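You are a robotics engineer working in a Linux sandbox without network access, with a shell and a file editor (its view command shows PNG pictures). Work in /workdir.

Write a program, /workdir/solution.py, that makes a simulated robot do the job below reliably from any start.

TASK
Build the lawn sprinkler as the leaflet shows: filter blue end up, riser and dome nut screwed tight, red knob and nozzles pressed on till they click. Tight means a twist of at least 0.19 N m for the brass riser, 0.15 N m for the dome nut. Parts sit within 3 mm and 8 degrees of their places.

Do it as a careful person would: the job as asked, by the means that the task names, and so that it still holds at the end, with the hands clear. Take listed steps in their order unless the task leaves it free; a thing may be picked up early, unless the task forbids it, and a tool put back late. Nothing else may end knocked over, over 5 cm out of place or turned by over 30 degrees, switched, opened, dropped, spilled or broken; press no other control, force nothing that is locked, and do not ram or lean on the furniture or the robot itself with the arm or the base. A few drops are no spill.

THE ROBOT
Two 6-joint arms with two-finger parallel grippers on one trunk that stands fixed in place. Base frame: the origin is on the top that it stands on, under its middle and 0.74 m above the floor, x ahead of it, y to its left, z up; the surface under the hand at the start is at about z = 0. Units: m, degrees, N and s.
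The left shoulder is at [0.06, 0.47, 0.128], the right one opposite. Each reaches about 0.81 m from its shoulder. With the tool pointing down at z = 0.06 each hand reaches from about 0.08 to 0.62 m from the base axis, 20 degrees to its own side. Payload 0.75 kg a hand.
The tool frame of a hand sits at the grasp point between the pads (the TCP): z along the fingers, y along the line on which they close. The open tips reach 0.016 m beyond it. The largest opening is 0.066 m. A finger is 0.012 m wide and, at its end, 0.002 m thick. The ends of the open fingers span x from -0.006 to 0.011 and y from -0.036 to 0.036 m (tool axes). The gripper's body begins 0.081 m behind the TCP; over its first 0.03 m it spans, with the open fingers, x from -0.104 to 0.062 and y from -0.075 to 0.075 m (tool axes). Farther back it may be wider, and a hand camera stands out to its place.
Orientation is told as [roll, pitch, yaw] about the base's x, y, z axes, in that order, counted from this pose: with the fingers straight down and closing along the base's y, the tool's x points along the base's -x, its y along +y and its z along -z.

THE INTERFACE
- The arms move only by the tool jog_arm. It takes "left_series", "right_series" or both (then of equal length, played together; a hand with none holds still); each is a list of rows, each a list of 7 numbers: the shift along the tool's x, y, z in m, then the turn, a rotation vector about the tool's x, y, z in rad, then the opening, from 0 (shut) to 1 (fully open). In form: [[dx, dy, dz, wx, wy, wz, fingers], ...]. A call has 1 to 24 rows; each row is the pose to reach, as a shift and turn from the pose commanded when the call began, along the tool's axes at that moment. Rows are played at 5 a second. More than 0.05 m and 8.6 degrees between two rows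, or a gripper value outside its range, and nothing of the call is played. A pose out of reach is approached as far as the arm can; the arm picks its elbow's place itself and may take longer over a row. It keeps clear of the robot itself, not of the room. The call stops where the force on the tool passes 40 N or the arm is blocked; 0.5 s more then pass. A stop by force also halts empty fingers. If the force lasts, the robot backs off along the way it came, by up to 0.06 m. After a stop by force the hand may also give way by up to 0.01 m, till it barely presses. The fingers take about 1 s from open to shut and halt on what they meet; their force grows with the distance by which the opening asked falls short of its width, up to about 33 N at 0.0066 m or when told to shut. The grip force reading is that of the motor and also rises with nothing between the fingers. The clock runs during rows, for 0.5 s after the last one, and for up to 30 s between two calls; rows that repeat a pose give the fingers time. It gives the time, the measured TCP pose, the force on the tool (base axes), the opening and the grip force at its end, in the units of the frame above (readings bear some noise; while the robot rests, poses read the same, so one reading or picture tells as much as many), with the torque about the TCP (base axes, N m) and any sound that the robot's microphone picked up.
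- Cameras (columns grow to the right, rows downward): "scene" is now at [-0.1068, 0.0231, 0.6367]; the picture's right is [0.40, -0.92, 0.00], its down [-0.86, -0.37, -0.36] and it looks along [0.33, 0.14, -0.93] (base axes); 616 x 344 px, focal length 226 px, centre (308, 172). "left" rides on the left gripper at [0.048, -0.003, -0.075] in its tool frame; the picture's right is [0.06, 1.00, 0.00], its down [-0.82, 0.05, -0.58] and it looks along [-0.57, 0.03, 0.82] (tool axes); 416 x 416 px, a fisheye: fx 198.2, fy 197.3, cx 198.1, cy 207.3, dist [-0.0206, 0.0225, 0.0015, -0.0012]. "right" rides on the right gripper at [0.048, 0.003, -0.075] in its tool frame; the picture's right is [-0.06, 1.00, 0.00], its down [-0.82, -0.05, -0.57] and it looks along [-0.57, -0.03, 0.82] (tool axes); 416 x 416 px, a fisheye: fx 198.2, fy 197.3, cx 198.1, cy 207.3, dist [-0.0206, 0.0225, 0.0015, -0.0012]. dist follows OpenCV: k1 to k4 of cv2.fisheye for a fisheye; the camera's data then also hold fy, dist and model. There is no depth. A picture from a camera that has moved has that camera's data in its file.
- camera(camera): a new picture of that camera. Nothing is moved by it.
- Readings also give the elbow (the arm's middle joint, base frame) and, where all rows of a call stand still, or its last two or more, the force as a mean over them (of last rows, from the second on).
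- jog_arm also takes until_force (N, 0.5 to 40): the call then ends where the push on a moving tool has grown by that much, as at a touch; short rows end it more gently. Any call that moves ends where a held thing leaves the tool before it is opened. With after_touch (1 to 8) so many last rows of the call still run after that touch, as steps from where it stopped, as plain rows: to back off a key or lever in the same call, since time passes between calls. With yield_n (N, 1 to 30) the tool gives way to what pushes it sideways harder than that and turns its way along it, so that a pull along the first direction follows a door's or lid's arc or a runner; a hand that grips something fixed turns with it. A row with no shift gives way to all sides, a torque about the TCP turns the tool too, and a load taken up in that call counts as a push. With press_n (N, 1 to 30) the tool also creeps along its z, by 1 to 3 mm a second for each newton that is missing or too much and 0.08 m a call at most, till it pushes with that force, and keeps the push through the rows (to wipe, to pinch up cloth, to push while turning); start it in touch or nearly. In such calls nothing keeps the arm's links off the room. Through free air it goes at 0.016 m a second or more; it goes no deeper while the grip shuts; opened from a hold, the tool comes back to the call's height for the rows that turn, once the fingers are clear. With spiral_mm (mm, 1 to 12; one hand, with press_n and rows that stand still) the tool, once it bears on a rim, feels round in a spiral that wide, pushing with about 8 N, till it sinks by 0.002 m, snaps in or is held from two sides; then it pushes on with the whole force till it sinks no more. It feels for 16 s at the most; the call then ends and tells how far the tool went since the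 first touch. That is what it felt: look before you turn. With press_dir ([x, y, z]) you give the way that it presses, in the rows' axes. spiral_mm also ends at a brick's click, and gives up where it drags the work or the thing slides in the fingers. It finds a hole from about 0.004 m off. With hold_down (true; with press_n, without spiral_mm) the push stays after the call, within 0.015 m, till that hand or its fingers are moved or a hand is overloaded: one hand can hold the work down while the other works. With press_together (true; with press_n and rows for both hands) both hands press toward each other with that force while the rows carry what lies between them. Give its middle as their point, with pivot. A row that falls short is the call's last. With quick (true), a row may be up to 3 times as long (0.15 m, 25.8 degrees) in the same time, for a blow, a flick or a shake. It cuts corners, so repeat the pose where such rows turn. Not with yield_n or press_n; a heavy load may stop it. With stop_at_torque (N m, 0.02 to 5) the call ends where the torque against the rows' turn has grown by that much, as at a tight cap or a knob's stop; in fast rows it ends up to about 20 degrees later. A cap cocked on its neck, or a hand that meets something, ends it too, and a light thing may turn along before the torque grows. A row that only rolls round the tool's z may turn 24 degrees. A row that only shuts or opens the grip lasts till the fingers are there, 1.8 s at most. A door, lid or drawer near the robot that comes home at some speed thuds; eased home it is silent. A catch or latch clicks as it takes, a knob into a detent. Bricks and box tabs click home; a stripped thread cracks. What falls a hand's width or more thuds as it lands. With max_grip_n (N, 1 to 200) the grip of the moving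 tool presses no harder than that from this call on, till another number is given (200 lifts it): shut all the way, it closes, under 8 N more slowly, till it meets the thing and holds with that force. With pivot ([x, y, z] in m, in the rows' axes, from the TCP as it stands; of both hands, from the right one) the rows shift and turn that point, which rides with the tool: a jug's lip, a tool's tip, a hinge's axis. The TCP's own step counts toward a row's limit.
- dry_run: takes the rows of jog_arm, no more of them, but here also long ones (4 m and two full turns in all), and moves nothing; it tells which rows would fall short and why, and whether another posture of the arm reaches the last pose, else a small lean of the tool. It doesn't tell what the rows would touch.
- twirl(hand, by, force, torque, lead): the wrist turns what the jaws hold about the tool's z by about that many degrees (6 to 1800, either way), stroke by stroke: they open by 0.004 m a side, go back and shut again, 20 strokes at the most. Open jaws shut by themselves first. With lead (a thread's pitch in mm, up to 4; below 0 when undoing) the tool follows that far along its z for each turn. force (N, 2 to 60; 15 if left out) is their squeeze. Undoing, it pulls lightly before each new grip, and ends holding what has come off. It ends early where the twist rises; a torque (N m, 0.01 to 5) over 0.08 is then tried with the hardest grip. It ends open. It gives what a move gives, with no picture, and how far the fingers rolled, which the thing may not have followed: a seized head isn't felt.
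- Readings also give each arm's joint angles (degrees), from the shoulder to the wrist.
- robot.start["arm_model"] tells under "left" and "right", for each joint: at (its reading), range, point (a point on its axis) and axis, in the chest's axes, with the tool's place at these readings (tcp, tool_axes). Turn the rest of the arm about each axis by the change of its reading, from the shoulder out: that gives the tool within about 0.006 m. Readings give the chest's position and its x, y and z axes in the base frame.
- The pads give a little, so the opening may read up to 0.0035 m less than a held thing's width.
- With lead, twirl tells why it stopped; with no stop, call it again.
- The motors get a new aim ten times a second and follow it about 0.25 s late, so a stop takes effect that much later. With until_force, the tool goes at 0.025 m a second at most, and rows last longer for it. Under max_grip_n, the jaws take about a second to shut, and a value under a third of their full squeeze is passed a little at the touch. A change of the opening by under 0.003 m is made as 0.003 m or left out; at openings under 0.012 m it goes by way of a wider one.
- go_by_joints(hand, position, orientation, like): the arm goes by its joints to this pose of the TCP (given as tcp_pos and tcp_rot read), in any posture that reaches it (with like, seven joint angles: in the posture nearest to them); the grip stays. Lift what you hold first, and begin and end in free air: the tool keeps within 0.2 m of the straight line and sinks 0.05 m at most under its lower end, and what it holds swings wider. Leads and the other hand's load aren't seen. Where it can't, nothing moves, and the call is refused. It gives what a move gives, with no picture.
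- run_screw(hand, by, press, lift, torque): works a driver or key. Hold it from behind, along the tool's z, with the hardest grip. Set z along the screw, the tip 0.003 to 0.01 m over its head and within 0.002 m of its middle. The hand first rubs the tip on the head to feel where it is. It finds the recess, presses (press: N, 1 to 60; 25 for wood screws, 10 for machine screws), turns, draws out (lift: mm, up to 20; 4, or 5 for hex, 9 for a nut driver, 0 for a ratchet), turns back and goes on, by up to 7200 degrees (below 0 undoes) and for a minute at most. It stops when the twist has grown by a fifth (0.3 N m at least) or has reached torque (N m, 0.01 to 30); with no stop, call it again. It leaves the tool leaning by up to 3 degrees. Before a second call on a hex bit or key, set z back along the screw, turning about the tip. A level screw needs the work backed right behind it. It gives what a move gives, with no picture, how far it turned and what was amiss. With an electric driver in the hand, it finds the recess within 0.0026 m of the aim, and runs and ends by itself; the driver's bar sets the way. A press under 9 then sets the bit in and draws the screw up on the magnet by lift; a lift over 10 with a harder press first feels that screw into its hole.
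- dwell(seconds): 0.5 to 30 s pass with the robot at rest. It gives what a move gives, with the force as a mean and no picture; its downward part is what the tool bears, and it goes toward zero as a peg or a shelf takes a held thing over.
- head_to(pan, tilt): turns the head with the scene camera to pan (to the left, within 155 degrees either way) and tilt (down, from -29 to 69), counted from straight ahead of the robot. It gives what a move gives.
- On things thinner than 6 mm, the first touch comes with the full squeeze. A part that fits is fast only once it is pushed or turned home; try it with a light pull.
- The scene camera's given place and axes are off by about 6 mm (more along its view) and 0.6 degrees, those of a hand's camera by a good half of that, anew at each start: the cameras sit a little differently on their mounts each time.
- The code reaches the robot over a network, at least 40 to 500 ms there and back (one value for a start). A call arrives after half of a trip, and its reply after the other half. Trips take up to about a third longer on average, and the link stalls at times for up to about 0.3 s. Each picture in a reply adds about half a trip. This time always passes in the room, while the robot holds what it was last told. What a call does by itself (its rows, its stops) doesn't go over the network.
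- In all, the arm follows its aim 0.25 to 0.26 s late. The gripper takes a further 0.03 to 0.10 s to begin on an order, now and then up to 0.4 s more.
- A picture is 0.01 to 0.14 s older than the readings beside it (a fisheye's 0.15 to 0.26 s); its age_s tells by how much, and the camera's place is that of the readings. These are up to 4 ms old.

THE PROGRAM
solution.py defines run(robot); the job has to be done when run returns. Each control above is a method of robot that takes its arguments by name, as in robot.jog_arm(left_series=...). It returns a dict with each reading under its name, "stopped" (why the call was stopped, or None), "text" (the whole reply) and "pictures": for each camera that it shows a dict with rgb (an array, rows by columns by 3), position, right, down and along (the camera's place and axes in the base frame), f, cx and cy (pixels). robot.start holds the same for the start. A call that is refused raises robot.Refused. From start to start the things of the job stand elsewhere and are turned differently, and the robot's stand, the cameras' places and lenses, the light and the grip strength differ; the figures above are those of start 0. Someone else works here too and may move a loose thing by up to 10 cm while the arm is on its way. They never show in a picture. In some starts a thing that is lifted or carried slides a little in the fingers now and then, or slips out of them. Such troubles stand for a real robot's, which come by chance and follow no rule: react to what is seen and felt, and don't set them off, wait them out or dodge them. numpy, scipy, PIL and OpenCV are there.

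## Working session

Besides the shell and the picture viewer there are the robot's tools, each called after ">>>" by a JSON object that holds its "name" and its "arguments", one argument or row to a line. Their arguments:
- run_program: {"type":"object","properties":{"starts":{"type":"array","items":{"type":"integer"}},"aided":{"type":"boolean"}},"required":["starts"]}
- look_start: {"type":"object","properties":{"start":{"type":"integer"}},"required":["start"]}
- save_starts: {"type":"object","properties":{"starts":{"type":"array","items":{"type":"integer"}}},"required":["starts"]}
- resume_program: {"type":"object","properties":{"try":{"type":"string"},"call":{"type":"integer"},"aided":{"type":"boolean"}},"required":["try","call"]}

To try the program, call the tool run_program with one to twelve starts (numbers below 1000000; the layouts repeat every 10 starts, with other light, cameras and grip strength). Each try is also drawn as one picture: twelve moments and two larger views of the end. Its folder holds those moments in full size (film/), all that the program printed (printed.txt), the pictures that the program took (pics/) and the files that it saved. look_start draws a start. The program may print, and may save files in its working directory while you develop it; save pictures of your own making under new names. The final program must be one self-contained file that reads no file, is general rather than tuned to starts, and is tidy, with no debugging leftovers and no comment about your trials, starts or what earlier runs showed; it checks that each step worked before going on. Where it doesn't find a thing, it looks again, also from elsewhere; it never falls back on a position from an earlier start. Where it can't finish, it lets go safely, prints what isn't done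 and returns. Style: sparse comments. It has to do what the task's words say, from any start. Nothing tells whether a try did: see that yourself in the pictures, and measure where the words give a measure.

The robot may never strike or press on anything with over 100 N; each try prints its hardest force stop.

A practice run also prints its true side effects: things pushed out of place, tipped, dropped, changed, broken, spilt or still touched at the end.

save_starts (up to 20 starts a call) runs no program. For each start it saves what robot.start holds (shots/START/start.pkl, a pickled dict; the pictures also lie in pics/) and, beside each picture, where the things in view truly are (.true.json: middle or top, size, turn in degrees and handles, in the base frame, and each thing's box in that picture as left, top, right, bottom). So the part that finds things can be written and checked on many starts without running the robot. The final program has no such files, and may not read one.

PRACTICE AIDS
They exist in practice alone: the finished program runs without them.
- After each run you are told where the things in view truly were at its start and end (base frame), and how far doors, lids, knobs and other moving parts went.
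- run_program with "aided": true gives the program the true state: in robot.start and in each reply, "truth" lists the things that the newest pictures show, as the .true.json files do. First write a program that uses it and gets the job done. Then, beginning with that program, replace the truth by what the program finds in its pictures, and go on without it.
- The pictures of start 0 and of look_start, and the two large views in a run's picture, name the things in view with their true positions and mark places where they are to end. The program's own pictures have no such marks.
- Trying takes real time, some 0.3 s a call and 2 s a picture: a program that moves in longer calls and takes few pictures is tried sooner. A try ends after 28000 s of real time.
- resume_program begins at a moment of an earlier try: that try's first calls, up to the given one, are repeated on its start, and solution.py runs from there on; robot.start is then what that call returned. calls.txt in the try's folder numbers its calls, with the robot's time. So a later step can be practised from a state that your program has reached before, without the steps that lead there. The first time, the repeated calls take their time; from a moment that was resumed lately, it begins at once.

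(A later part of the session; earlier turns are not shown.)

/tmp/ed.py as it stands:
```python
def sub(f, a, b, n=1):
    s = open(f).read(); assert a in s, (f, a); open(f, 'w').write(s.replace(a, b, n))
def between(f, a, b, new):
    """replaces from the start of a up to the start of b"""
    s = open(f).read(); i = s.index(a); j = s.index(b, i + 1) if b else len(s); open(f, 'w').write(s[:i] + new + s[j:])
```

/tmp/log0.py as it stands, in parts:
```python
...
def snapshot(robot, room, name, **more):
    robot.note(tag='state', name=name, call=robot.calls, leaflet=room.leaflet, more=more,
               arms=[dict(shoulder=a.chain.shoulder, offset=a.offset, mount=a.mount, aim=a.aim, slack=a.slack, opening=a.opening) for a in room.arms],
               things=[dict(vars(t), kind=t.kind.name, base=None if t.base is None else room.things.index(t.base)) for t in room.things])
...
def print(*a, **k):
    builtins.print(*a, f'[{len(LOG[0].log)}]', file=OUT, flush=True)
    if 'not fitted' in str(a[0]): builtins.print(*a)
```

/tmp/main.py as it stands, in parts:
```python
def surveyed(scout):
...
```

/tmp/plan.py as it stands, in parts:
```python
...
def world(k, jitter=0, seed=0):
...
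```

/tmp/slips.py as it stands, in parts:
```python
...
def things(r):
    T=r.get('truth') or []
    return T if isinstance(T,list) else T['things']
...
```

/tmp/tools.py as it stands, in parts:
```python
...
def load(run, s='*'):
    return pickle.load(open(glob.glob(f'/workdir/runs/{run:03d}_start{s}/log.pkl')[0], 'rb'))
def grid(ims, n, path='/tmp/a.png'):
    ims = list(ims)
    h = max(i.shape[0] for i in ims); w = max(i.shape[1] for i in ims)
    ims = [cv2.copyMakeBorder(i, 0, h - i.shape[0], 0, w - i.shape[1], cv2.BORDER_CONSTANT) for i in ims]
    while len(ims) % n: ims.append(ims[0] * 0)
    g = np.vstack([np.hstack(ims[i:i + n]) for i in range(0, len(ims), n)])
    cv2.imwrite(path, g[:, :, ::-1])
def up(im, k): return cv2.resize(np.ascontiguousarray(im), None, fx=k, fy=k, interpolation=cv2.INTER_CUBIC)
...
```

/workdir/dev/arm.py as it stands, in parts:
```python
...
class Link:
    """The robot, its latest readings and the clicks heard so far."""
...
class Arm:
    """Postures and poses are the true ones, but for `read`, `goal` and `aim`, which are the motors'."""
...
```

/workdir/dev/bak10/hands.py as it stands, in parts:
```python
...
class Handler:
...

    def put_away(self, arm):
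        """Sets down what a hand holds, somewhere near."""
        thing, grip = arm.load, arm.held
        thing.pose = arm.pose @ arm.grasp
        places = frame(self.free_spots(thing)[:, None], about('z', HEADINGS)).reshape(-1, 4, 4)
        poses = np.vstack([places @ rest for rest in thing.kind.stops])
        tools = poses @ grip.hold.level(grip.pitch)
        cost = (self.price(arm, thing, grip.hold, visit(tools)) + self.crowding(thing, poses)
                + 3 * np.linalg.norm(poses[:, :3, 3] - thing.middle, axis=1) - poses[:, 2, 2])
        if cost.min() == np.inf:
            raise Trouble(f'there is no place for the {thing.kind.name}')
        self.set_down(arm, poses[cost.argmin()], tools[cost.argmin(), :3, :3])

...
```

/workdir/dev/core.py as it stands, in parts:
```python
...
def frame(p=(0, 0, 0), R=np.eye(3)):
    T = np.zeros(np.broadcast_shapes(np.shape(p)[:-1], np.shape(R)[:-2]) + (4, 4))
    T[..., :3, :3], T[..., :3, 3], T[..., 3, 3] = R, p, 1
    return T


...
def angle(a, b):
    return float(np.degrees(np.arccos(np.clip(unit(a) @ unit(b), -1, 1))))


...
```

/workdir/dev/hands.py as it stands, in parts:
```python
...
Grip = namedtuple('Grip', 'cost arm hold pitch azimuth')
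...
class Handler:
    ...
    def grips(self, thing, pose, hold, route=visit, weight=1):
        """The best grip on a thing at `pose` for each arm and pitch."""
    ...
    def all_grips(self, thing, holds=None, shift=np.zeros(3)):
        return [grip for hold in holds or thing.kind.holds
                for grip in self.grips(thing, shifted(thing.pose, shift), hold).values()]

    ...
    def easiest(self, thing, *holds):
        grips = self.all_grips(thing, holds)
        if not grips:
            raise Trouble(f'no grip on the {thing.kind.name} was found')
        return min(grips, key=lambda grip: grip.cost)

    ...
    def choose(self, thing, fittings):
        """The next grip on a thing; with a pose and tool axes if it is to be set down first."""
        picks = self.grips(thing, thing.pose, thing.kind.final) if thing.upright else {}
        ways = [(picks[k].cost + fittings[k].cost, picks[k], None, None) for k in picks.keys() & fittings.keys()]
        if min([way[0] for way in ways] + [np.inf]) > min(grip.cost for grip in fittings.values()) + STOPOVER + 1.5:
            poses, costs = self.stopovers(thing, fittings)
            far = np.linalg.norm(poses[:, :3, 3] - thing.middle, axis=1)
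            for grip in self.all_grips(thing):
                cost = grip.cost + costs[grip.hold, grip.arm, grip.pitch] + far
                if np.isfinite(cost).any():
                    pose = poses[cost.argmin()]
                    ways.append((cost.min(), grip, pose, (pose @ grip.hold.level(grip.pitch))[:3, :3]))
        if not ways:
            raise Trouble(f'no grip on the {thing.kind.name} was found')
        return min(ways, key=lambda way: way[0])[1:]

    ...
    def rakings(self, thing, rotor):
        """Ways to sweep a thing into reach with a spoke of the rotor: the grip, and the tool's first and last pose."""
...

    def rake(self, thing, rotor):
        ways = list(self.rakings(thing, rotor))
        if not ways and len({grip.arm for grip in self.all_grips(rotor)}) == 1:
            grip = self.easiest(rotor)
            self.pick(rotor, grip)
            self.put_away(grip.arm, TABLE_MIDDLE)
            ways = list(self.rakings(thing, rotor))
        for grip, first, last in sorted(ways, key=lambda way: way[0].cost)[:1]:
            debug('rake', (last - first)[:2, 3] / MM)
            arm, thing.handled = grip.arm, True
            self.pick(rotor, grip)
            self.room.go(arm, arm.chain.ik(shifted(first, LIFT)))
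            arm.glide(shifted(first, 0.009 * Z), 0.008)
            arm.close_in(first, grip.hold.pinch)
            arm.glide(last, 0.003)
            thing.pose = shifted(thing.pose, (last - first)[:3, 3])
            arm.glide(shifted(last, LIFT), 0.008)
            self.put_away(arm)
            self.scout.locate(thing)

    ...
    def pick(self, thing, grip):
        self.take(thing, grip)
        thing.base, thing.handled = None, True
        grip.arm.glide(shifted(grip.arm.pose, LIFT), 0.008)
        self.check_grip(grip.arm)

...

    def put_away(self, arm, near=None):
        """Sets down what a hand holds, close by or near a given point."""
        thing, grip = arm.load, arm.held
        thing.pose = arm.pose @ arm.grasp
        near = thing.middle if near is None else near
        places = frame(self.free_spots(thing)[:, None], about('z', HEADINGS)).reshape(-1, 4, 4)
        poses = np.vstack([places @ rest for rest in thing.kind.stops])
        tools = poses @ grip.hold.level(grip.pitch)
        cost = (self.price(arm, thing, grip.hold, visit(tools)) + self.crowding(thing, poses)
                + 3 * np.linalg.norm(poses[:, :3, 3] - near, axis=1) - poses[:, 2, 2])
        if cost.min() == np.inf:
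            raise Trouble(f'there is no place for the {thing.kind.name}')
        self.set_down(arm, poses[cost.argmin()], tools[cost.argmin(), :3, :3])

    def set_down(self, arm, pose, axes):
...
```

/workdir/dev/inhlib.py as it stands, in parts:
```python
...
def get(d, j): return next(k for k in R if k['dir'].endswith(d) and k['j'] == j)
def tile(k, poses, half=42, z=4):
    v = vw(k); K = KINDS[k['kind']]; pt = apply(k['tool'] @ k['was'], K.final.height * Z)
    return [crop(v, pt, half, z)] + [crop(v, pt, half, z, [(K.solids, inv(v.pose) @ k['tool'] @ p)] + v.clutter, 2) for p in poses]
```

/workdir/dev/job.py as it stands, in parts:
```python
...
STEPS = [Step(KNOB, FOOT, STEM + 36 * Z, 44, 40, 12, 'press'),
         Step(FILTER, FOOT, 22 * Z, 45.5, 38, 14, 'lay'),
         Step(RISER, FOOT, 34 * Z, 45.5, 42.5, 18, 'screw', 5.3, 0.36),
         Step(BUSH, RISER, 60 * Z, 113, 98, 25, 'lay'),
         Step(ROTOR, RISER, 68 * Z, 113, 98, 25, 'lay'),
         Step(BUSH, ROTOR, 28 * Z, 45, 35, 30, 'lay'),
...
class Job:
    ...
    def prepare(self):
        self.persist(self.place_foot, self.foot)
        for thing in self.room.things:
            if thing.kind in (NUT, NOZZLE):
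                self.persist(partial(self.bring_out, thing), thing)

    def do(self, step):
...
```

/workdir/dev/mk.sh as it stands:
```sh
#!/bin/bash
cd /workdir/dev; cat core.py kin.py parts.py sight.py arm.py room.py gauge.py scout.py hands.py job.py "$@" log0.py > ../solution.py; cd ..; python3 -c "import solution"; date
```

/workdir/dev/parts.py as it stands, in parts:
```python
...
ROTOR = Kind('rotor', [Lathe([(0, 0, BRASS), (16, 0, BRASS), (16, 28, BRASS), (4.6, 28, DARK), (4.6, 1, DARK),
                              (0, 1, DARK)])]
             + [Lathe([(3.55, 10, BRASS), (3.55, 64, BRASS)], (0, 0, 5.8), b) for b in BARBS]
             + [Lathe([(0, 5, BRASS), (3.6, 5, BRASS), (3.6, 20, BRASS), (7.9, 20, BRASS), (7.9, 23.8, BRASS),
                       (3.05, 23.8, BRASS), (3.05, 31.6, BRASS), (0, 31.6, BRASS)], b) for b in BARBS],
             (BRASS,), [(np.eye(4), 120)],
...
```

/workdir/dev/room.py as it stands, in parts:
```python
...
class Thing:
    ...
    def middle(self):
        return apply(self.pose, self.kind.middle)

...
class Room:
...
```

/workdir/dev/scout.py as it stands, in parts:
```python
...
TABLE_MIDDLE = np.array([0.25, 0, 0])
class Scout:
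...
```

View /workdir/runs/048_start104/film.png

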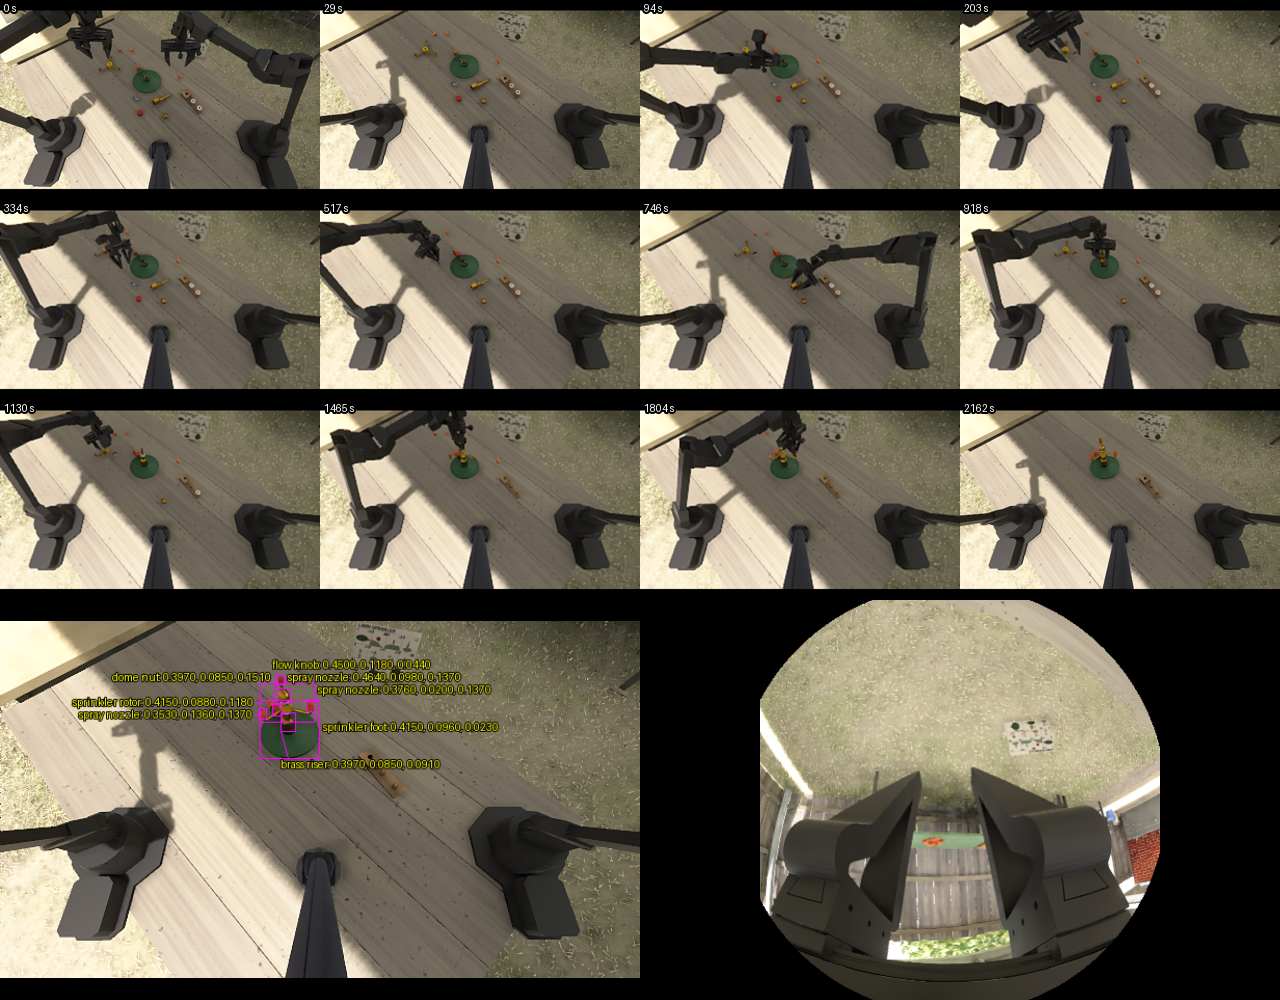

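```bash
cd /workdir; cat /tmp/mc4.txt | cut -c1-110 | awk '{c[$0 ~ /NONE|None/ ? "bad" : "good"]++} /NONE|None|shift/ {print} END {for (k in c) print k, c[k]}'; ls runs/048_start104 runs/048_start104/film; ls runs/048_start104/pics | wc -l; ls runs/048_start104/pics | head -5; head -c 600 runs/048_start104/pics/$(ls runs/048_start104/pics | grep json | sed -n 60p)
```

```text
2 filter [ 0.7  -0.18] NONE after shift[0.28 0.17]{'right', 'left'}
2 filter [ 0.74 -0.15] NONE after shift[0.28 0.17]{'right', 'left'}
2 filter [ 0.72 -0.16] NONE after shift[0.28 0.17]{'right', 'left'}
2 filter [ 0.74 -0.14] NONE after shift[0.28 0.17]{'right', 'left'}
2 filter [ 0.74 -0.17] NONE after shift[0.28 0.17]{'right', 'left'}
2 filter [ 0.76 -0.23] NONE after shift[0.28 0.17]{'right', 'left'}
2 filter [ 0.76 -0.21] NONE after shift[0.28 0.17]{'right', 'left'}
2 filter [ 0.72 -0.14] NONE after shift[0.28 0.17]{'right', 'left'}
2 filter [ 0.72 -0.15] NONE after shift[0.28 0.17]{'right', 'left'}
2 filter [ 0.72 -0.25] shift+rake[0.28 0.17]{'right', 'left'}
5 dome nut [ 0.65 -0.12] NONE after shift[0.21 0.17]{'left'}
5 dome nut [ 0.66 -0.11] NONE after shift[0.21 0.17]{'left'}
5 dome nut [ 0.64 -0.12] NONE after shift[0.21 0.17]{'left'}
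5 dome nut [ 0.69 -0.16] NONE after shift[0.21 0.17]{'left'}
5 dome nut [ 0.66 -0.15] NONE after shift[0.21 0.17]{'left'}
6 nozzle [-0.04  0.16] NONE after shift[ 0.21 -0.11]{'right', 'left'}
6 nozzle [-0.01  0.16] NONE after shift[ 0.21 -0.11]{'right', 'left'}
6 nozzle [-0.    0.12] shift+rake[ 0.21 -0.11]{'right', 'left'}
6 nozzle [-0.05  0.13] NONE after shift[ 0.21 -0.11]{'right', 'left'}
6 nozzle [-0.02  0.09] NONE after shift[ 0.21 -0.11]{'right', 'left'}
6 nozzle [-0.05  0.18] NONE after shift[ 0.21 -0.11]{'right', 'left'}
6 nozzle [-0.05  0.18] NONE after shift[ 0.21 -0.11]{'right', 'left'}
6 nozzle [0.01 0.14] shift+rake[ 0.21 -0.11]{'right', 'left'}
6 nozzle [0.01 0.3 ] shift+rake[ 0.21 -0.11]{'right', 'left'}
6 nozzle [-0.03  0.28] NONE after shift[ 0.21 -0.11]{'right', 'left'}
6 nozzle [-0.07  0.18] NONE after shift[ 0.21 -0.11]{'right', 'left'}
6 nozzle [-0.08  0.24] NONE after shift[ 0.21 -0.11]{'right', 'left'}
6 nozzle [-0.1   0.22] NONE after shift[ 0.21 -0.11]{'right', 'left'}
6 nozzle [-0.06  0.18] NONE after shift[ 0.21 -0.11]{'right', 'left'}
6 nozzle [-0.02  0.12] shift+rake[ 0.21 -0.11]{'right', 'left'}
6 nozzle [-0.09  0.23] NONE after shift[ 0.21 -0.11]{'right', 'left'}
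6 nozzle [-0.06  0.28] NONE after shift[ 0.21 -0.11]{'right', 'left'}
6 nozzle [-0.06  0.26] NONE after shift[ 0.21 -0.11]{'right', 'left'}
6 nozzle [-0.02  0.12] NONE after shift[ 0.21 -0.11]{'right', 'left'}
6 nozzle [-0.02  0.29] shift+rake[ 0.21 -0.11]{'right', 'left'}
6 nozzle [0.   0.29] shift+rake[ 0.21 -0.11]{'right', 'left'}
6 nozzle [-0.08  0.19] NONE after shift[ 0.21 -0.11]{'right', 'left'}
7 riser [ 0.02 -0.18] shift+rake[0.21 0.03]{'right', 'left'}
7 riser [ 0.05 -0.12] shift+rake[0.21 0.03]{'right', 'left'}
8 filter [-0.03 -0.15] shift+rake[ 0.28 -0.11]{'right', 'left'}
8 filter [-0.03 -0.13] shift+rake[ 0.28 -0.11]{'right', 'left'}
8 red knob [-0.03 -0.36] NONE after shift[ 0.28 -0.11]{'right', 'left'}
8 red knob [-0.06 -0.25] shift+rake[ 0.28 -0.11]{'right', 'left'}
8 red knob [-0.05 -0.3 ] NONE after shift[ 0.28 -0.11]{'right', 'left'}
8 red knob [-0.06 -0.24] shift+rake[ 0.28 -0.11]{'right', 'left'}
9 nozzle [0.72 0.05] NONE after shift[0.45 0.28]{'left'}
9 nozzle [ 0.67 -0.  ] NONE after shift[0.45 0.28]{'left'}
9 nozzle [0.73 0.09] NONE after shift[0.45 0.28]{'left'}
9 nozzle [0.69 0.06] NONE after shift[0.45 0.28]{'left'}
9 nozzle [0.7  0.13] NONE after shift[0.45 0.28]{'left'}
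9 nozzle [0.72 0.1 ] NONE after shift[0.45 0.28]{'left'}
9 nozzle [0.71 0.08] NONE after shift[0.45 0.28]{'left'}
9 nozzle [0.71 0.07] NONE after shift[0.45 0.28]{'left'}
9 nozzle [0.68 0.01] NONE after shift[0.45 0.28]{'left'}
9 nozzle [0.69 0.11] NONE after shift[0.45 0.28]{'left'}
9 nozzle [0.71 0.07] NONE after shift[0.45 0.28]{'left'}
9 nozzle [0.71 0.12] NONE after shift[0.45 0.28]{'left'}
good 35
bad 44
runs/048_start104:
calls.txt
film
film.png
pics
printed.txt
solution.py

runs/048_start104/film:
00_0s.png
01_29s.png
02_94s.png
03_203s.png
04_334s.png
05_517s.png
06_746s.png
07_918s.png
08_1130s.png
09_1465s.png
10_1804s.png
11_2162s.png
302
000_left.json
000_left.png
000_right.json
000_right.png
000_scene.json
{"position": [0.4058, 0.3191, 0.1155], "right": [0.2829, 0.9592, -0.0044], "down": [0.7747, -0.2258, 0.5907], "along": [0.5655, -0.1705, -0.807], "f": 198.2, "cx": 198.1, "cy": 207.3, "fy": 197.3, "dist": [-0.0206, 0.0225, 0.0015, -0.0012], "model": "fisheye", "age_s": 0.212}
```

```bash
cd /workdir/dev; export PYTHONPATH=$PYTHONPATH:.; cat > mc5.py <<'E'
from plan import *
import sys, tools
bad = pickle.load(open('/tmp/bad.pkl', 'rb'))
done = [l for l in open('/tmp/mc4.txt')]
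n = -1
for k, i, pose, tag in bad:
    link, room = world(k); H = Job(link, room, None).hands
    rotor = next(t for t in room.things if t.kind is ROTOR); thing = room.things[i]
    if tag != 'none' or thing is rotor: continue
    n += 1
    if 'NONE' not in done[n] and 'None' not in done[n] or n % 2 != int(sys.argv[1]): continue
    thing.pose = pose
    arm = min(room.arms, key=lambda a: np.linalg.norm(a.chain.shoulder - thing.middle))
    res = []
    if arm not in {g.arm for g in H.grips(rotor, rotor.pose, ROTOR.final).values()}:
        grip, p, axes = H.choose(rotor, {(arm, 0.0): Grip(0, arm, ROTOR.final, 0.0, 0.0)})
        rotor.pose = p
        res += [p[:2, 3].round(2), bool(next(H.rakings(thing, rotor), None))]
    if True not in res[1:]:
        price = H.price; cnt = [0]
        def free(a, t, hold, poses):
            cnt[0] += 1
            return np.zeros(poses[0].shape[:2]) if cnt[0] <= 2 else price(a, t, hold, poses)
        H.price = free; rotor.pose = frame([0.3, 0.7, 0])
        w = next(H.rakings(thing, rotor), None)
        res += ['free:', w and (w[0].arm.hand, w[0].pitch)]
    print(k, thing.kind.name, thing.middle[:2].round(3), *res, flush=True)
E
(timeout 560 python3 mc5.py 0 > /tmp/a0.txt 2>&1 &) ; timeout 560 python3 mc5.py 1 > /tmp/a1.txt 2>&1; sleep 15; sort /tmp/a0.txt /tmp/a1.txt | cut -c1-100
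```

```text
2 filter [ 0.7  -0.18] [ 0.42 -0.04] False free: None
2 filter [ 0.72 -0.14] [ 0.42 -0.04] False free: None
2 filter [ 0.72 -0.15] [ 0.42 -0.04] False free: None
2 filter [ 0.72 -0.16] [ 0.42 -0.04] False free: None
2 filter [ 0.74 -0.14] [ 0.42 -0.04] False free: None
2 filter [ 0.74 -0.15] [ 0.42 -0.04] False free: None
2 filter [ 0.74 -0.17] [ 0.42 -0.04] False free: None
2 filter [ 0.76 -0.21] [ 0.42 -0.04] False free: None
2 filter [ 0.76 -0.23] [ 0.42 -0.04] False free: None
5 dome nut [ 0.64 -0.12] [ 0.24 -0.07] True
5 dome nut [ 0.65 -0.12] [ 0.24 -0.07] True
5 dome nut [ 0.66 -0.11] [ 0.24 -0.07] True
5 dome nut [ 0.66 -0.15] [ 0.24 -0.07] True
5 dome nut [ 0.69 -0.16] [ 0.24 -0.07] True
6 nozzle [-0.01  0.16] [ 0.21 -0.04] False free: None
6 nozzle [-0.02  0.09] [ 0.21 -0.04] False free: None
6 nozzle [-0.02  0.12] [ 0.21 -0.04] False free: None
6 nozzle [-0.03  0.28] [ 0.21 -0.04] False free: ('left', np.float64(55.0))
6 nozzle [-0.04  0.16] [ 0.21 -0.04] False free: None
6 nozzle [-0.05  0.13] [ 0.21 -0.04] False free: None
6 nozzle [-0.05  0.18] [ 0.21 -0.04] False free: ('left', np.float64(55.0))
6 nozzle [-0.05  0.18] [ 0.21 -0.04] False free: ('left', np.float64(55.0))
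6 nozzle [-0.06  0.18] [ 0.21 -0.04] False free: None
6 nozzle [-0.06  0.26] [ 0.21 -0.04] False free: None
6 nozzle [-0.06  0.28] [ 0.21 -0.04] False free: None
6 nozzle [-0.07  0.18] [ 0.21 -0.04] False free: None
6 nozzle [-0.08  0.19] [ 0.21 -0.04] False free: None
6 nozzle [-0.08  0.24] [ 0.21 -0.04] False free: None
6 nozzle [-0.09  0.23] [ 0.21 -0.04] False free: None
6 nozzle [-0.1   0.22] [ 0.21 -0.04] False free: None
8 red knob [-0.03 -0.36] [ 0.28 -0.11] False free: None
8 red knob [-0.05 -0.3 ] [ 0.28 -0.11] False free: None
9 nozzle [ 0.67 -0.  ] [ 0.28 -0.04] True
9 nozzle [0.68 0.01] free: ('right', np.float64(55.0))
9 nozzle [0.69 0.06] free: None
9 nozzle [0.69 0.11] free: None
9 nozzle [0.7  0.13] free: None
9 nozzle [0.71 0.07] free: None
9 nozzle [0.71 0.07] free: None
9 nozzle [0.71 0.08] free: None
9 nozzle [0.71 0.12] free: None
9 nozzle [0.72 0.05] free: None
9 nozzle [0.72 0.1 ] free: None
9 nozzle [0.73 0.09] free: None
```

```bash
cd /workdir/dev; export PYTHONPATH=$PYTHONPATH:.; grep camera ../runs/048_start104/calls.txt | awk '$2>400 && $2<760 {printf "%s:%s ", $1, $2}'; echo; ls ../runs/048_start104/pics | grep png | sed -n '50,100p' | tr '\n' ' '
```

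```text
187:442.4 189:444.7 200:463.7 214:482.5 216:484.7 225:497.5 228:502.7 230:508.0 232:512.5 246:531.2 248:534.2 250:537.3 252:539.5 261:552.6 264:557.7 266:563.2 268:568.9 282:587.9 284:591.7 286:595.7 288:598.0 297:612.5 300:617.3 303:624.3 306:635.8 318:654.1 320:658.3 323:667.0 325:669.2 335:687.5 359:717.5 363:737.3 365:739.5 376:757.5 
1140_left.png 1149_left.png 114_right.png 116_right.png 1192_left.png 1194_left.png 119_right.png 1204_left.png 1218_left.png 121_right.png 1220_left.png 1230_left.png 125_left.png 127_left.png 131_right.png 133_right.png 137_left.png 139_left.png 143_right.png 145_right.png 148_right.png 150_right.png 154_left.png 156_left.png 158_left.png 160_left.png 163_left.png 165_left.png 169_right.png 171_right.png 175_left.png 177_left.png 186_left.png 220_left.png 222_left.png 233_left.png 248_left.png 250_left.png 260_left.png 263_left.png 265_left.png 267_left.png 282_left.png 284_left.png 286_left.png 288_left.png 298_left.png 301_left.png 303_left.png 305_left.png 320_left.png 
```

```bash
cd /workdir/dev; export PYTHONPATH=$PYTHONPATH:.; cat > pics.py <<'E'
"""usage: pics.py folder t0 t1 [cols] -> /tmp/a.png, crops of the hand pictures taken in that time"""
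from tools import *
import sys, os
d = sys.argv[1]; t0, t1 = map(float, sys.argv[2:4])
times = [float(l.split()[1]) for l in open(d + '/calls.txt') if l.split()[-1] == 'camera']
files = sorted([f for f in os.listdir(d + '/pics') if f.endswith('png') and not f.startswith('000')], key=lambda f: int(f.split('_')[0]))
ims = []
for t, f in zip(times, files):
    if t0 <= t <= t1 and 'scene' not in f:
        im = cv2.imread(d + '/pics/' + f)[::-1, ::-1, ::-1][120:300, 128:308]
        im = up(im, 1.15); cv2.putText(im, f'{t:.0f} {f[:-4]}', (3, 13), 0, 0.45, (255, 255, 255)); ims.append(im)
print(len(times), len(files), len(ims)); grid(ims, int(sys.argv[4]) if len(sys.argv) > 4 else 7)
E
python3 pics.py ../runs/048_start104 440 720
```

```text
148 148 31
```

View /tmp/a.png

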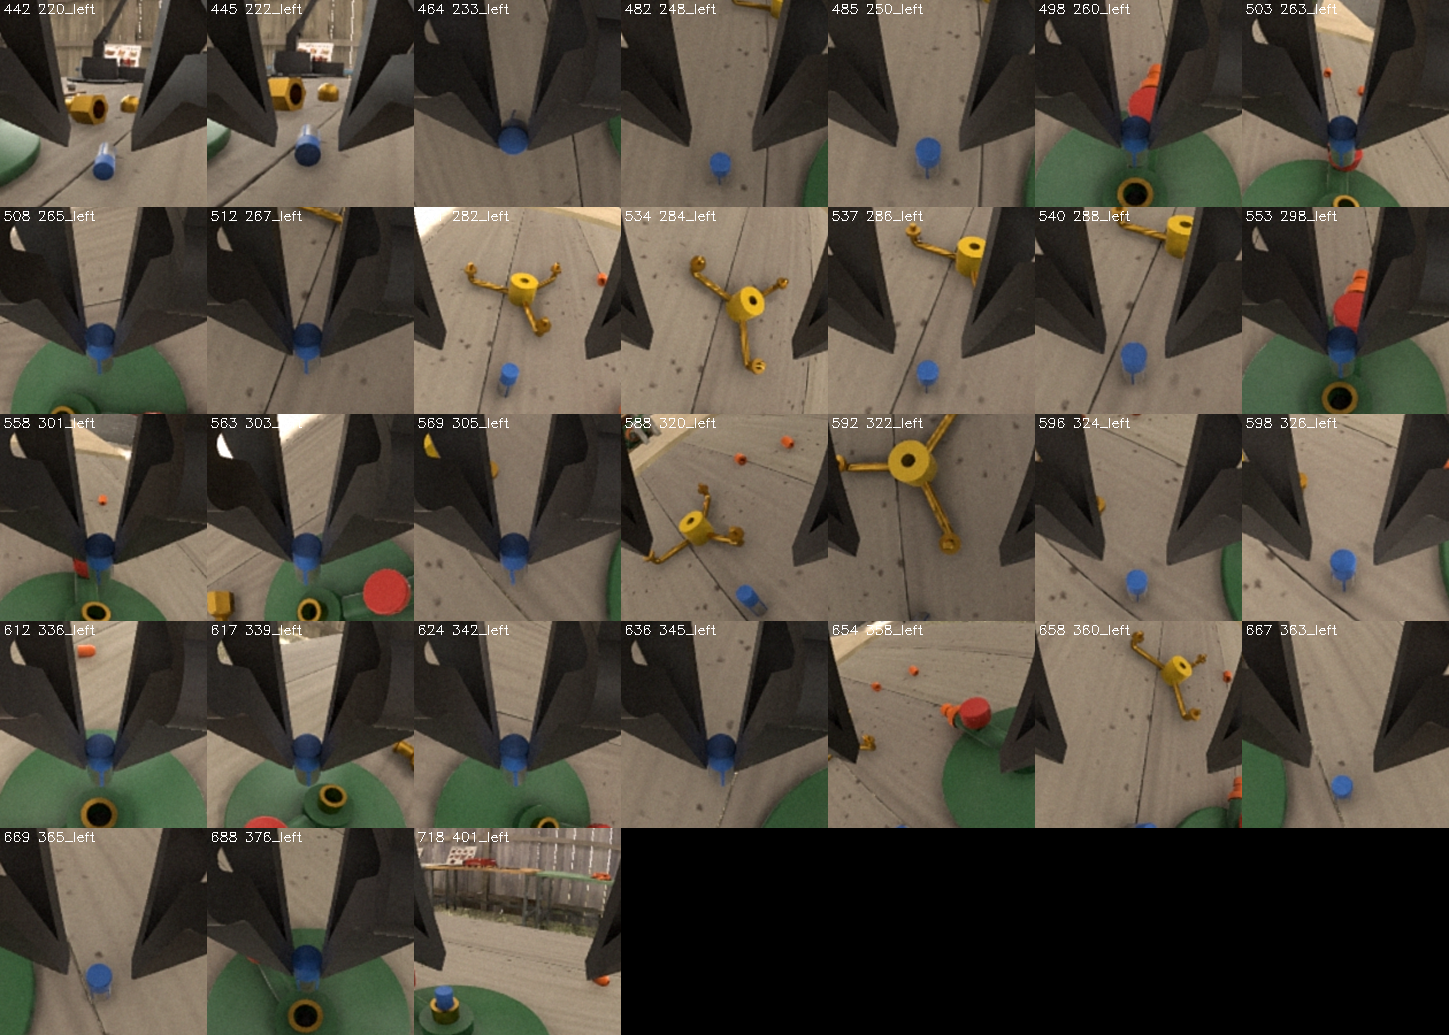

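```bash
cd /workdir/dev; export PYTHONPATH=$PYTHONPATH:.
python3 - <<'E'
from ed import *
sub('hands.py', '''        if not ways and len({grip.arm for grip in self.all_grips(rotor)}) == 1:
            grip = self.easiest(rotor)
            self.pick(rotor, grip)
            self.put_away(grip.arm, TABLE_MIDDLE)
''', '''        arm = min(self.room.arms, key=lambda arm: np.linalg.norm(arm.chain.shoulder - thing.middle))
        if not ways and (arm, 0) not in self.grips(rotor, rotor.pose, ROTOR.final):
            grip, pose, axes = self.choose(rotor, {(arm, 0): Grip(0, arm, ROTOR.final, 0, 0)})
            self.pick(rotor, grip)
            self.set_down(grip.arm, pose, axes)
''')
sub('hands.py', '''    def rake(self, thing, rotor):
''', '''    def rake(self, thing, rotor):
        """Sweeps a thing in; if need be, the rotor is first passed to the nearer arm."""
''')
sub('hands.py', '''    def put_away(self, arm, near=None):
        """Sets down what a hand holds, close by or near a given point."""
        thing, grip = arm.load, arm.held
        thing.pose = arm.pose @ arm.grasp
        near = thing.middle if near is None else near
''', '''    def put_away(self, arm):
        """Sets down what a hand holds, somewhere near."""
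        thing, grip = arm.load, arm.held
        thing.pose = arm.pose @ arm.grasp
''')
sub('hands.py', "poses[:, :3, 3] - near, axis=1)", "poses[:, :3, 3] - thing.middle, axis=1)")
E
cat > r2.py <<'E'


STEPS_ALL, main0 = list(STEPS), main
def main(robot):
    link = Link(robot)
    room = Room([Arm(link, hand) for hand in ('left', 'right')])
    scout = Scout(link, room)
    surveyed(scout); snapshot(robot, room, 'surveyed')
    job = Job(link, room, scout); job.prepare()
    for k in range(2):
        job.do(STEPS[k]); snapshot(robot, room, f'step{k}')
E
./mk.sh main.py r2.py; grep -n "^FILTER" -B2 -A5 parts.py; cat inh.py inhlib.py inhset.py
```

```text
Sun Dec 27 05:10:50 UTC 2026
136-            (RED,), [UPRIGHT, (lying(15, 8), 360)], [(0, 0, 8, 15, 8)],
137-            [Hold(7.5, 30, 25), Hold(7.5, 30, 140), EndHold(16)], cell=4)
138:FILTER = Kind('filter', [Lathe([(0, 0, GREY), (5, 0, GREY), (6.2, 3, GREY), (6.2, 24, BLUE), (6.4, 24, BLUE),
139-                                (6.4, 36, BLUE), (0, 36, BLUE)])],
140-              (BLUE, GREY), [UPRIGHT, (lying(6.4, 30), 360)], [(0, 0, z, 6.4, 4.5) for z in (4.5, 13.5, 22.5, 31.5)],
141-              [Hold(31.5, 13, 25), Hold(30.5, 13, 140), EndHold(36)], squeeze=14)
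142-RISER = Kind('riser', [
143-    Block(prism(18.25, 0, 25.8, 6), BRASS),
from tools import *
import sys, os
out = []
for run in sys.argv[1:]:
    for d in sorted(glob.glob(f'/workdir/runs/{int(run):03d}_start*')):
        if not os.path.exists(d + '/log.pkl'): continue
        try: L = pickle.load(open(d + '/log.pkl', 'rb'))
        except Exception: continue
        for i, (n, kw, r) in enumerate(L):
            if n == 'note' and kw['tag'] == 'inhand':
                j = next(j for j in range(i, 0, -1) if L[j][0] == 'camera')
                T = L[j][2].get('truth'); T = T if isinstance(T, list) else T['things']
                K = KINDS[kw['kind']]; mid = apply(kw['tool'] @ kw['near'], K.middle)
                c = [t for t in T if kw['kind'].split()[-1] in t['name']]
                t = min(c, key=lambda t: np.linalg.norm(t['centre'] - mid)) if c else None
                out.append(dict(kw, dir=d, i=i, j=j, truth=t))
        del L
pickle.dump(out, open('/tmp/inh.pkl', 'wb'))
from tools import *
R = pickle.load(open('inhand.pkl', 'rb'))
def vw(k):
    v = View(k['pic']); v.pose = k['tool'] @ k['mount']; v.clutter = [(fingers(k['gap']), inv(k['mount']))]; return v
def get(d, j): return next(k for k in R if k['dir'].endswith(d) and k['j'] == j)
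def tile(k, poses, half=42, z=4):
    v = vw(k); K = KINDS[k['kind']]; pt = apply(k['tool'] @ k['was'], K.final.height * Z)
    return [crop(v, pt, half, z)] + [crop(v, pt, half, z, [(K.solids, inv(v.pose) @ k['tool'] @ p)] + v.clutter, 2) for p in poses]
"""saves the in-hand pictures of aided runs as a small corpus"""
from tools import *
R = pickle.load(open('/tmp/inh.pkl', 'rb')); out = []; last = None
for k in R:
    if k['dir'] != last: L = pickle.load(open(k['dir'] + '/log.pkl', 'rb')); arms = arms_of(L); last = k['dir']
    j = k['j']; a = arms[L[j][1]['camera']]
    rd = next(r for n, kw, r in L[j::-1] if n not in ('note', 'camera'))
    out.append(dict(k, pic=L[j][2]['pictures'][a.hand], mount=a.mount, gap=rd[a.hand + '_finger_gap']))
pickle.dump(out, open('inhand.pkl', 'wb'))
```

>>> {"name": "run_program", "arguments": {
  "starts": [104],
  "aided": true
}}

```text
start 104: the program ran to its end; ended at 531 s after 264 calls; force stops 0; side effects: none; picture: runs/049_start104/film.png
truly, at the start (base frame, m): sprinkler foot middle [0.418, 0.098, 0.023], turned 34.0 degrees; water filter middle [0.279, 0.137, 0.007], turned -26.0 degrees; nylon bush middle [0.22, -0.199, 0.018], turned 35.0 degrees; nylon bush middle [0.261, -0.17, 0.018], turned 35.0 degrees; sprinkler rotor middle [0.5, 0.338, 0.016], turned 36.0 degrees; brass riser middle [0.278, -0.008, 0.013], turned -57.0 degrees; spray nozzle middle [0.43, -0.111, 0.008], turned 7.0 degrees; spray nozzle middle [0.658, 0.294, 0.008], turned -145.0 degrees; spray nozzle middle [0.662, 0.212, 0.008], turned 27.0 degrees; dome nut middle [0.176, -0.021, 0.012], turned 37.0 degrees; flow knob middle [0.191, 0.107, 0.008], turned -102.0 degrees; parts board middle [0.263, -0.169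, 0.01], turned 35.0 degrees
truly, at the end (base frame, m): sprinkler foot middle [0.418, 0.098, 0.023], turned 34.0 degrees; water filter middle [0.401, 0.087, 0.04], turned 50.0 degrees; nylon bush middle [0.22, -0.199, 0.018], turned 35.0 degrees; nylon bush middle [0.261, -0.17, 0.018], turned 35.0 degrees; sprinkler rotor middle [0.5, 0.338, 0.016], turned 36.0 degrees; brass riser middle [0.278, -0.008, 0.013], turned -40.0 degrees; spray nozzle middle [0.43, -0.111, 0.008], turned 7.0 degrees; spray nozzle middle [0.658, 0.294, 0.008], turned -145.0 degrees; spray nozzle middle [0.662, 0.212, 0.008], turned 27.0 degrees; dome nut middle [0.176, -0.021, 0.012], turned 37.0 degrees; flow knob middle [0.452, 0.122, 0.044], turned -41.0 degrees; parts board middle [0.263, -0.169, 0.01], turned 35.0 degrees
```

```bash
cd /workdir/dev; export PYTHONPATH=$PYTHONPATH:.; cut -c1-700 ../runs/049_start104/debug.txt | tail -4; python3 inh.py 42 43 44 45 46 49; python3 inhset.py; python3 - <<'E'
from inhlib import *
for k in R:
    if k['kind'] != 'filter' or not k['truth']: continue
    f = lambda p: angle((k['tool'] @ k[p])[:3, 2], Z)
    t = k['truth']['tilt']
    if abs(f('wide') - t) > 5 or abs(f('near') - t) > 5 or '049' in k['dir']:
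        print(k['dir'][-12:], k['j'], 'true', t, 'was %.0f wide %.0f near %.0f' % (f('was'), f('wide'), f('near')), np.round(k['quality'], 2), k['count'])
print(sum(k['kind'] == 'filter' for k in R))
E
```

```text
left [-0.    0.37 -0.24 -0.07  0.79 -0.87] [398.94  86.54] 34.2; right [-0.01  0.35  0.07  0.73 -0.77 -0.77] [400.52  88.77] 34.7; take red knob l -5 1.1; gate [0.3 0. ]; left [-0.2 -0.2  0.4]; 9 36.0 0; 13 35.8 0; 17 34.9 1; (452, 122, 44, -41, 0) (418, 98, 23, 34, 0); the red knob is in place [293]
take filter l -45 2.5; set [31. 21.] up; take filter l 0 0.4; gate [-0.3 -0.3]; left [-0.  -0.2 -0.3]; (401, 87, 40, 50, 0) (418, 98, 23, 34, 0); rise -1.2 0.86; the filter is in place [442]
/042_start32 361 true 0 was 0 wide 6 near 2 [0.85 0.81] 39
/042_start32 407 true 0 was 0 wide 8 near 3 [0.7  0.55] 67
/042_start34 423 true 0 was 0 wide 11 near 0 [0.66 0.72] 60
/043_start56 419 true 0 was 0 wide 7 near 3 [0.76 0.63] 46
/044_start59 499 true 1 was 0 wide 6 near 1 [0.89 0.87] 54
/044_start61 481 true 7 was 0 wide 0 near 0 [0.98 0.99] 26
/044_start62 359 true 0 was 0 wide 5 near 0 [0.91 0.89] 35
/045_start66 471 true 0 was 0 wide 14 near 5 [0.77 0.6 ] 45
/045_start68 434 true 0 was 0 wide 11 near 1 [0.72 0.85] 47
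/045_start70 399 true 0 was 0 wide 6 near 0 [0.52 0.95] 66
/046_start66 453 true 0 was 0 wide 14 near 3 [0.77 0.57] 47
049_start104 326 true 0 was 0 wide 12 near 1 [0.73 0.58] 40
049_start104 369 true 1 was 0 wide 8 near 2 [0.68 0.69] 49
57
```

```bash
cd /workdir/dev; export PYTHONPATH=$PYTHONPATH:.; python3 - <<'E'
from inhlib import *
ims = []
for d, j in (('045_start66', 471), ('046_start66', 453), ('049_start104', 326), ('042_start32', 407), ('043_start56', 419), ('044_start61', 481)):
    k = get(d, j); ims += tile(k, [k['wide'], k['near']], 30, 4)
grid(ims, 6)
E
grep -n "^def fit" -A52 core.py; grep -n "^def find_edges" -A32 core.py
```

```text
320:def find_edges(view, px, normal, colour, reach):
321-    """Offset along each normal to the best matching edge, and how good the match is."""
322-    pad = 4
323-    s = np.arange(-2 * reach - pad, 2 * reach + pad + 1) * 0.5
324-    line = px[:, None] + s[None, :, None] * normal[:, None]
325-    rgb = view.sample(view.rgb, line)
326-    scores = view.sample(view.colour, line)
327-    row = np.arange(len(px))
328-    a, b = scores[row, :, colour[0]], scores[row, :, colour[1]]
329-    n = len(s) - 2 * pad
330-
331-    def at(v, k):
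332-        return v[:, pad + k:pad + k + n]
333-
334-    def before(v):
335-        return (at(v, -4) + at(v, -3)) / 2
336-
337-    def after(v):
338-        return (at(v, 4) + at(v, 3)) / 2
339-
340-    drop, rise = np.clip(before(a) - after(a), 0, 1), np.clip(after(b) - before(b), 0, 1)
341-    vague = np.isin(colour, (TABLE, GREY))
342-    match = np.where(vague[:1].T, rise * (0.4 + 0.6 * before(a)),
343-                     np.where(vague[1:].T, drop * (0.4 + 0.6 * after(b)), np.sqrt(drop * rise)))
344-    hidden = np.maximum(before(scores[..., DARK]), after(scores[..., DARK]))
345-    match *= np.where((colour == DARK).any(0)[:, None], 1, 1 - 0.9 * hidden)
346-    slope = np.linalg.norm(at(rgb, 1) - at(rgb, -1), axis=2)
347-    merit = match * np.sqrt(slope) * (1 - 0.3 * (s[pad:-pad] / reach) ** 2)
348-    k = merit.argmax(1)
349-    window = rgb[row[:, None], k[:, None] + np.arange(2 * pad + 1)]
350-    lo, hi = window[:, :2].mean(1), window[:, -2:].mean(1)
351-    mix = np.einsum('nkc,nc->nk', window - lo[:, None], hi - lo) / (((hi - lo) ** 2).sum(1)[:, None] + 1e-6)
352-    offset = s[pad + k] - 0.5 * (np.clip(mix[:, 1:-1], -0.1, 1.1) - 0.5).sum(1)
```

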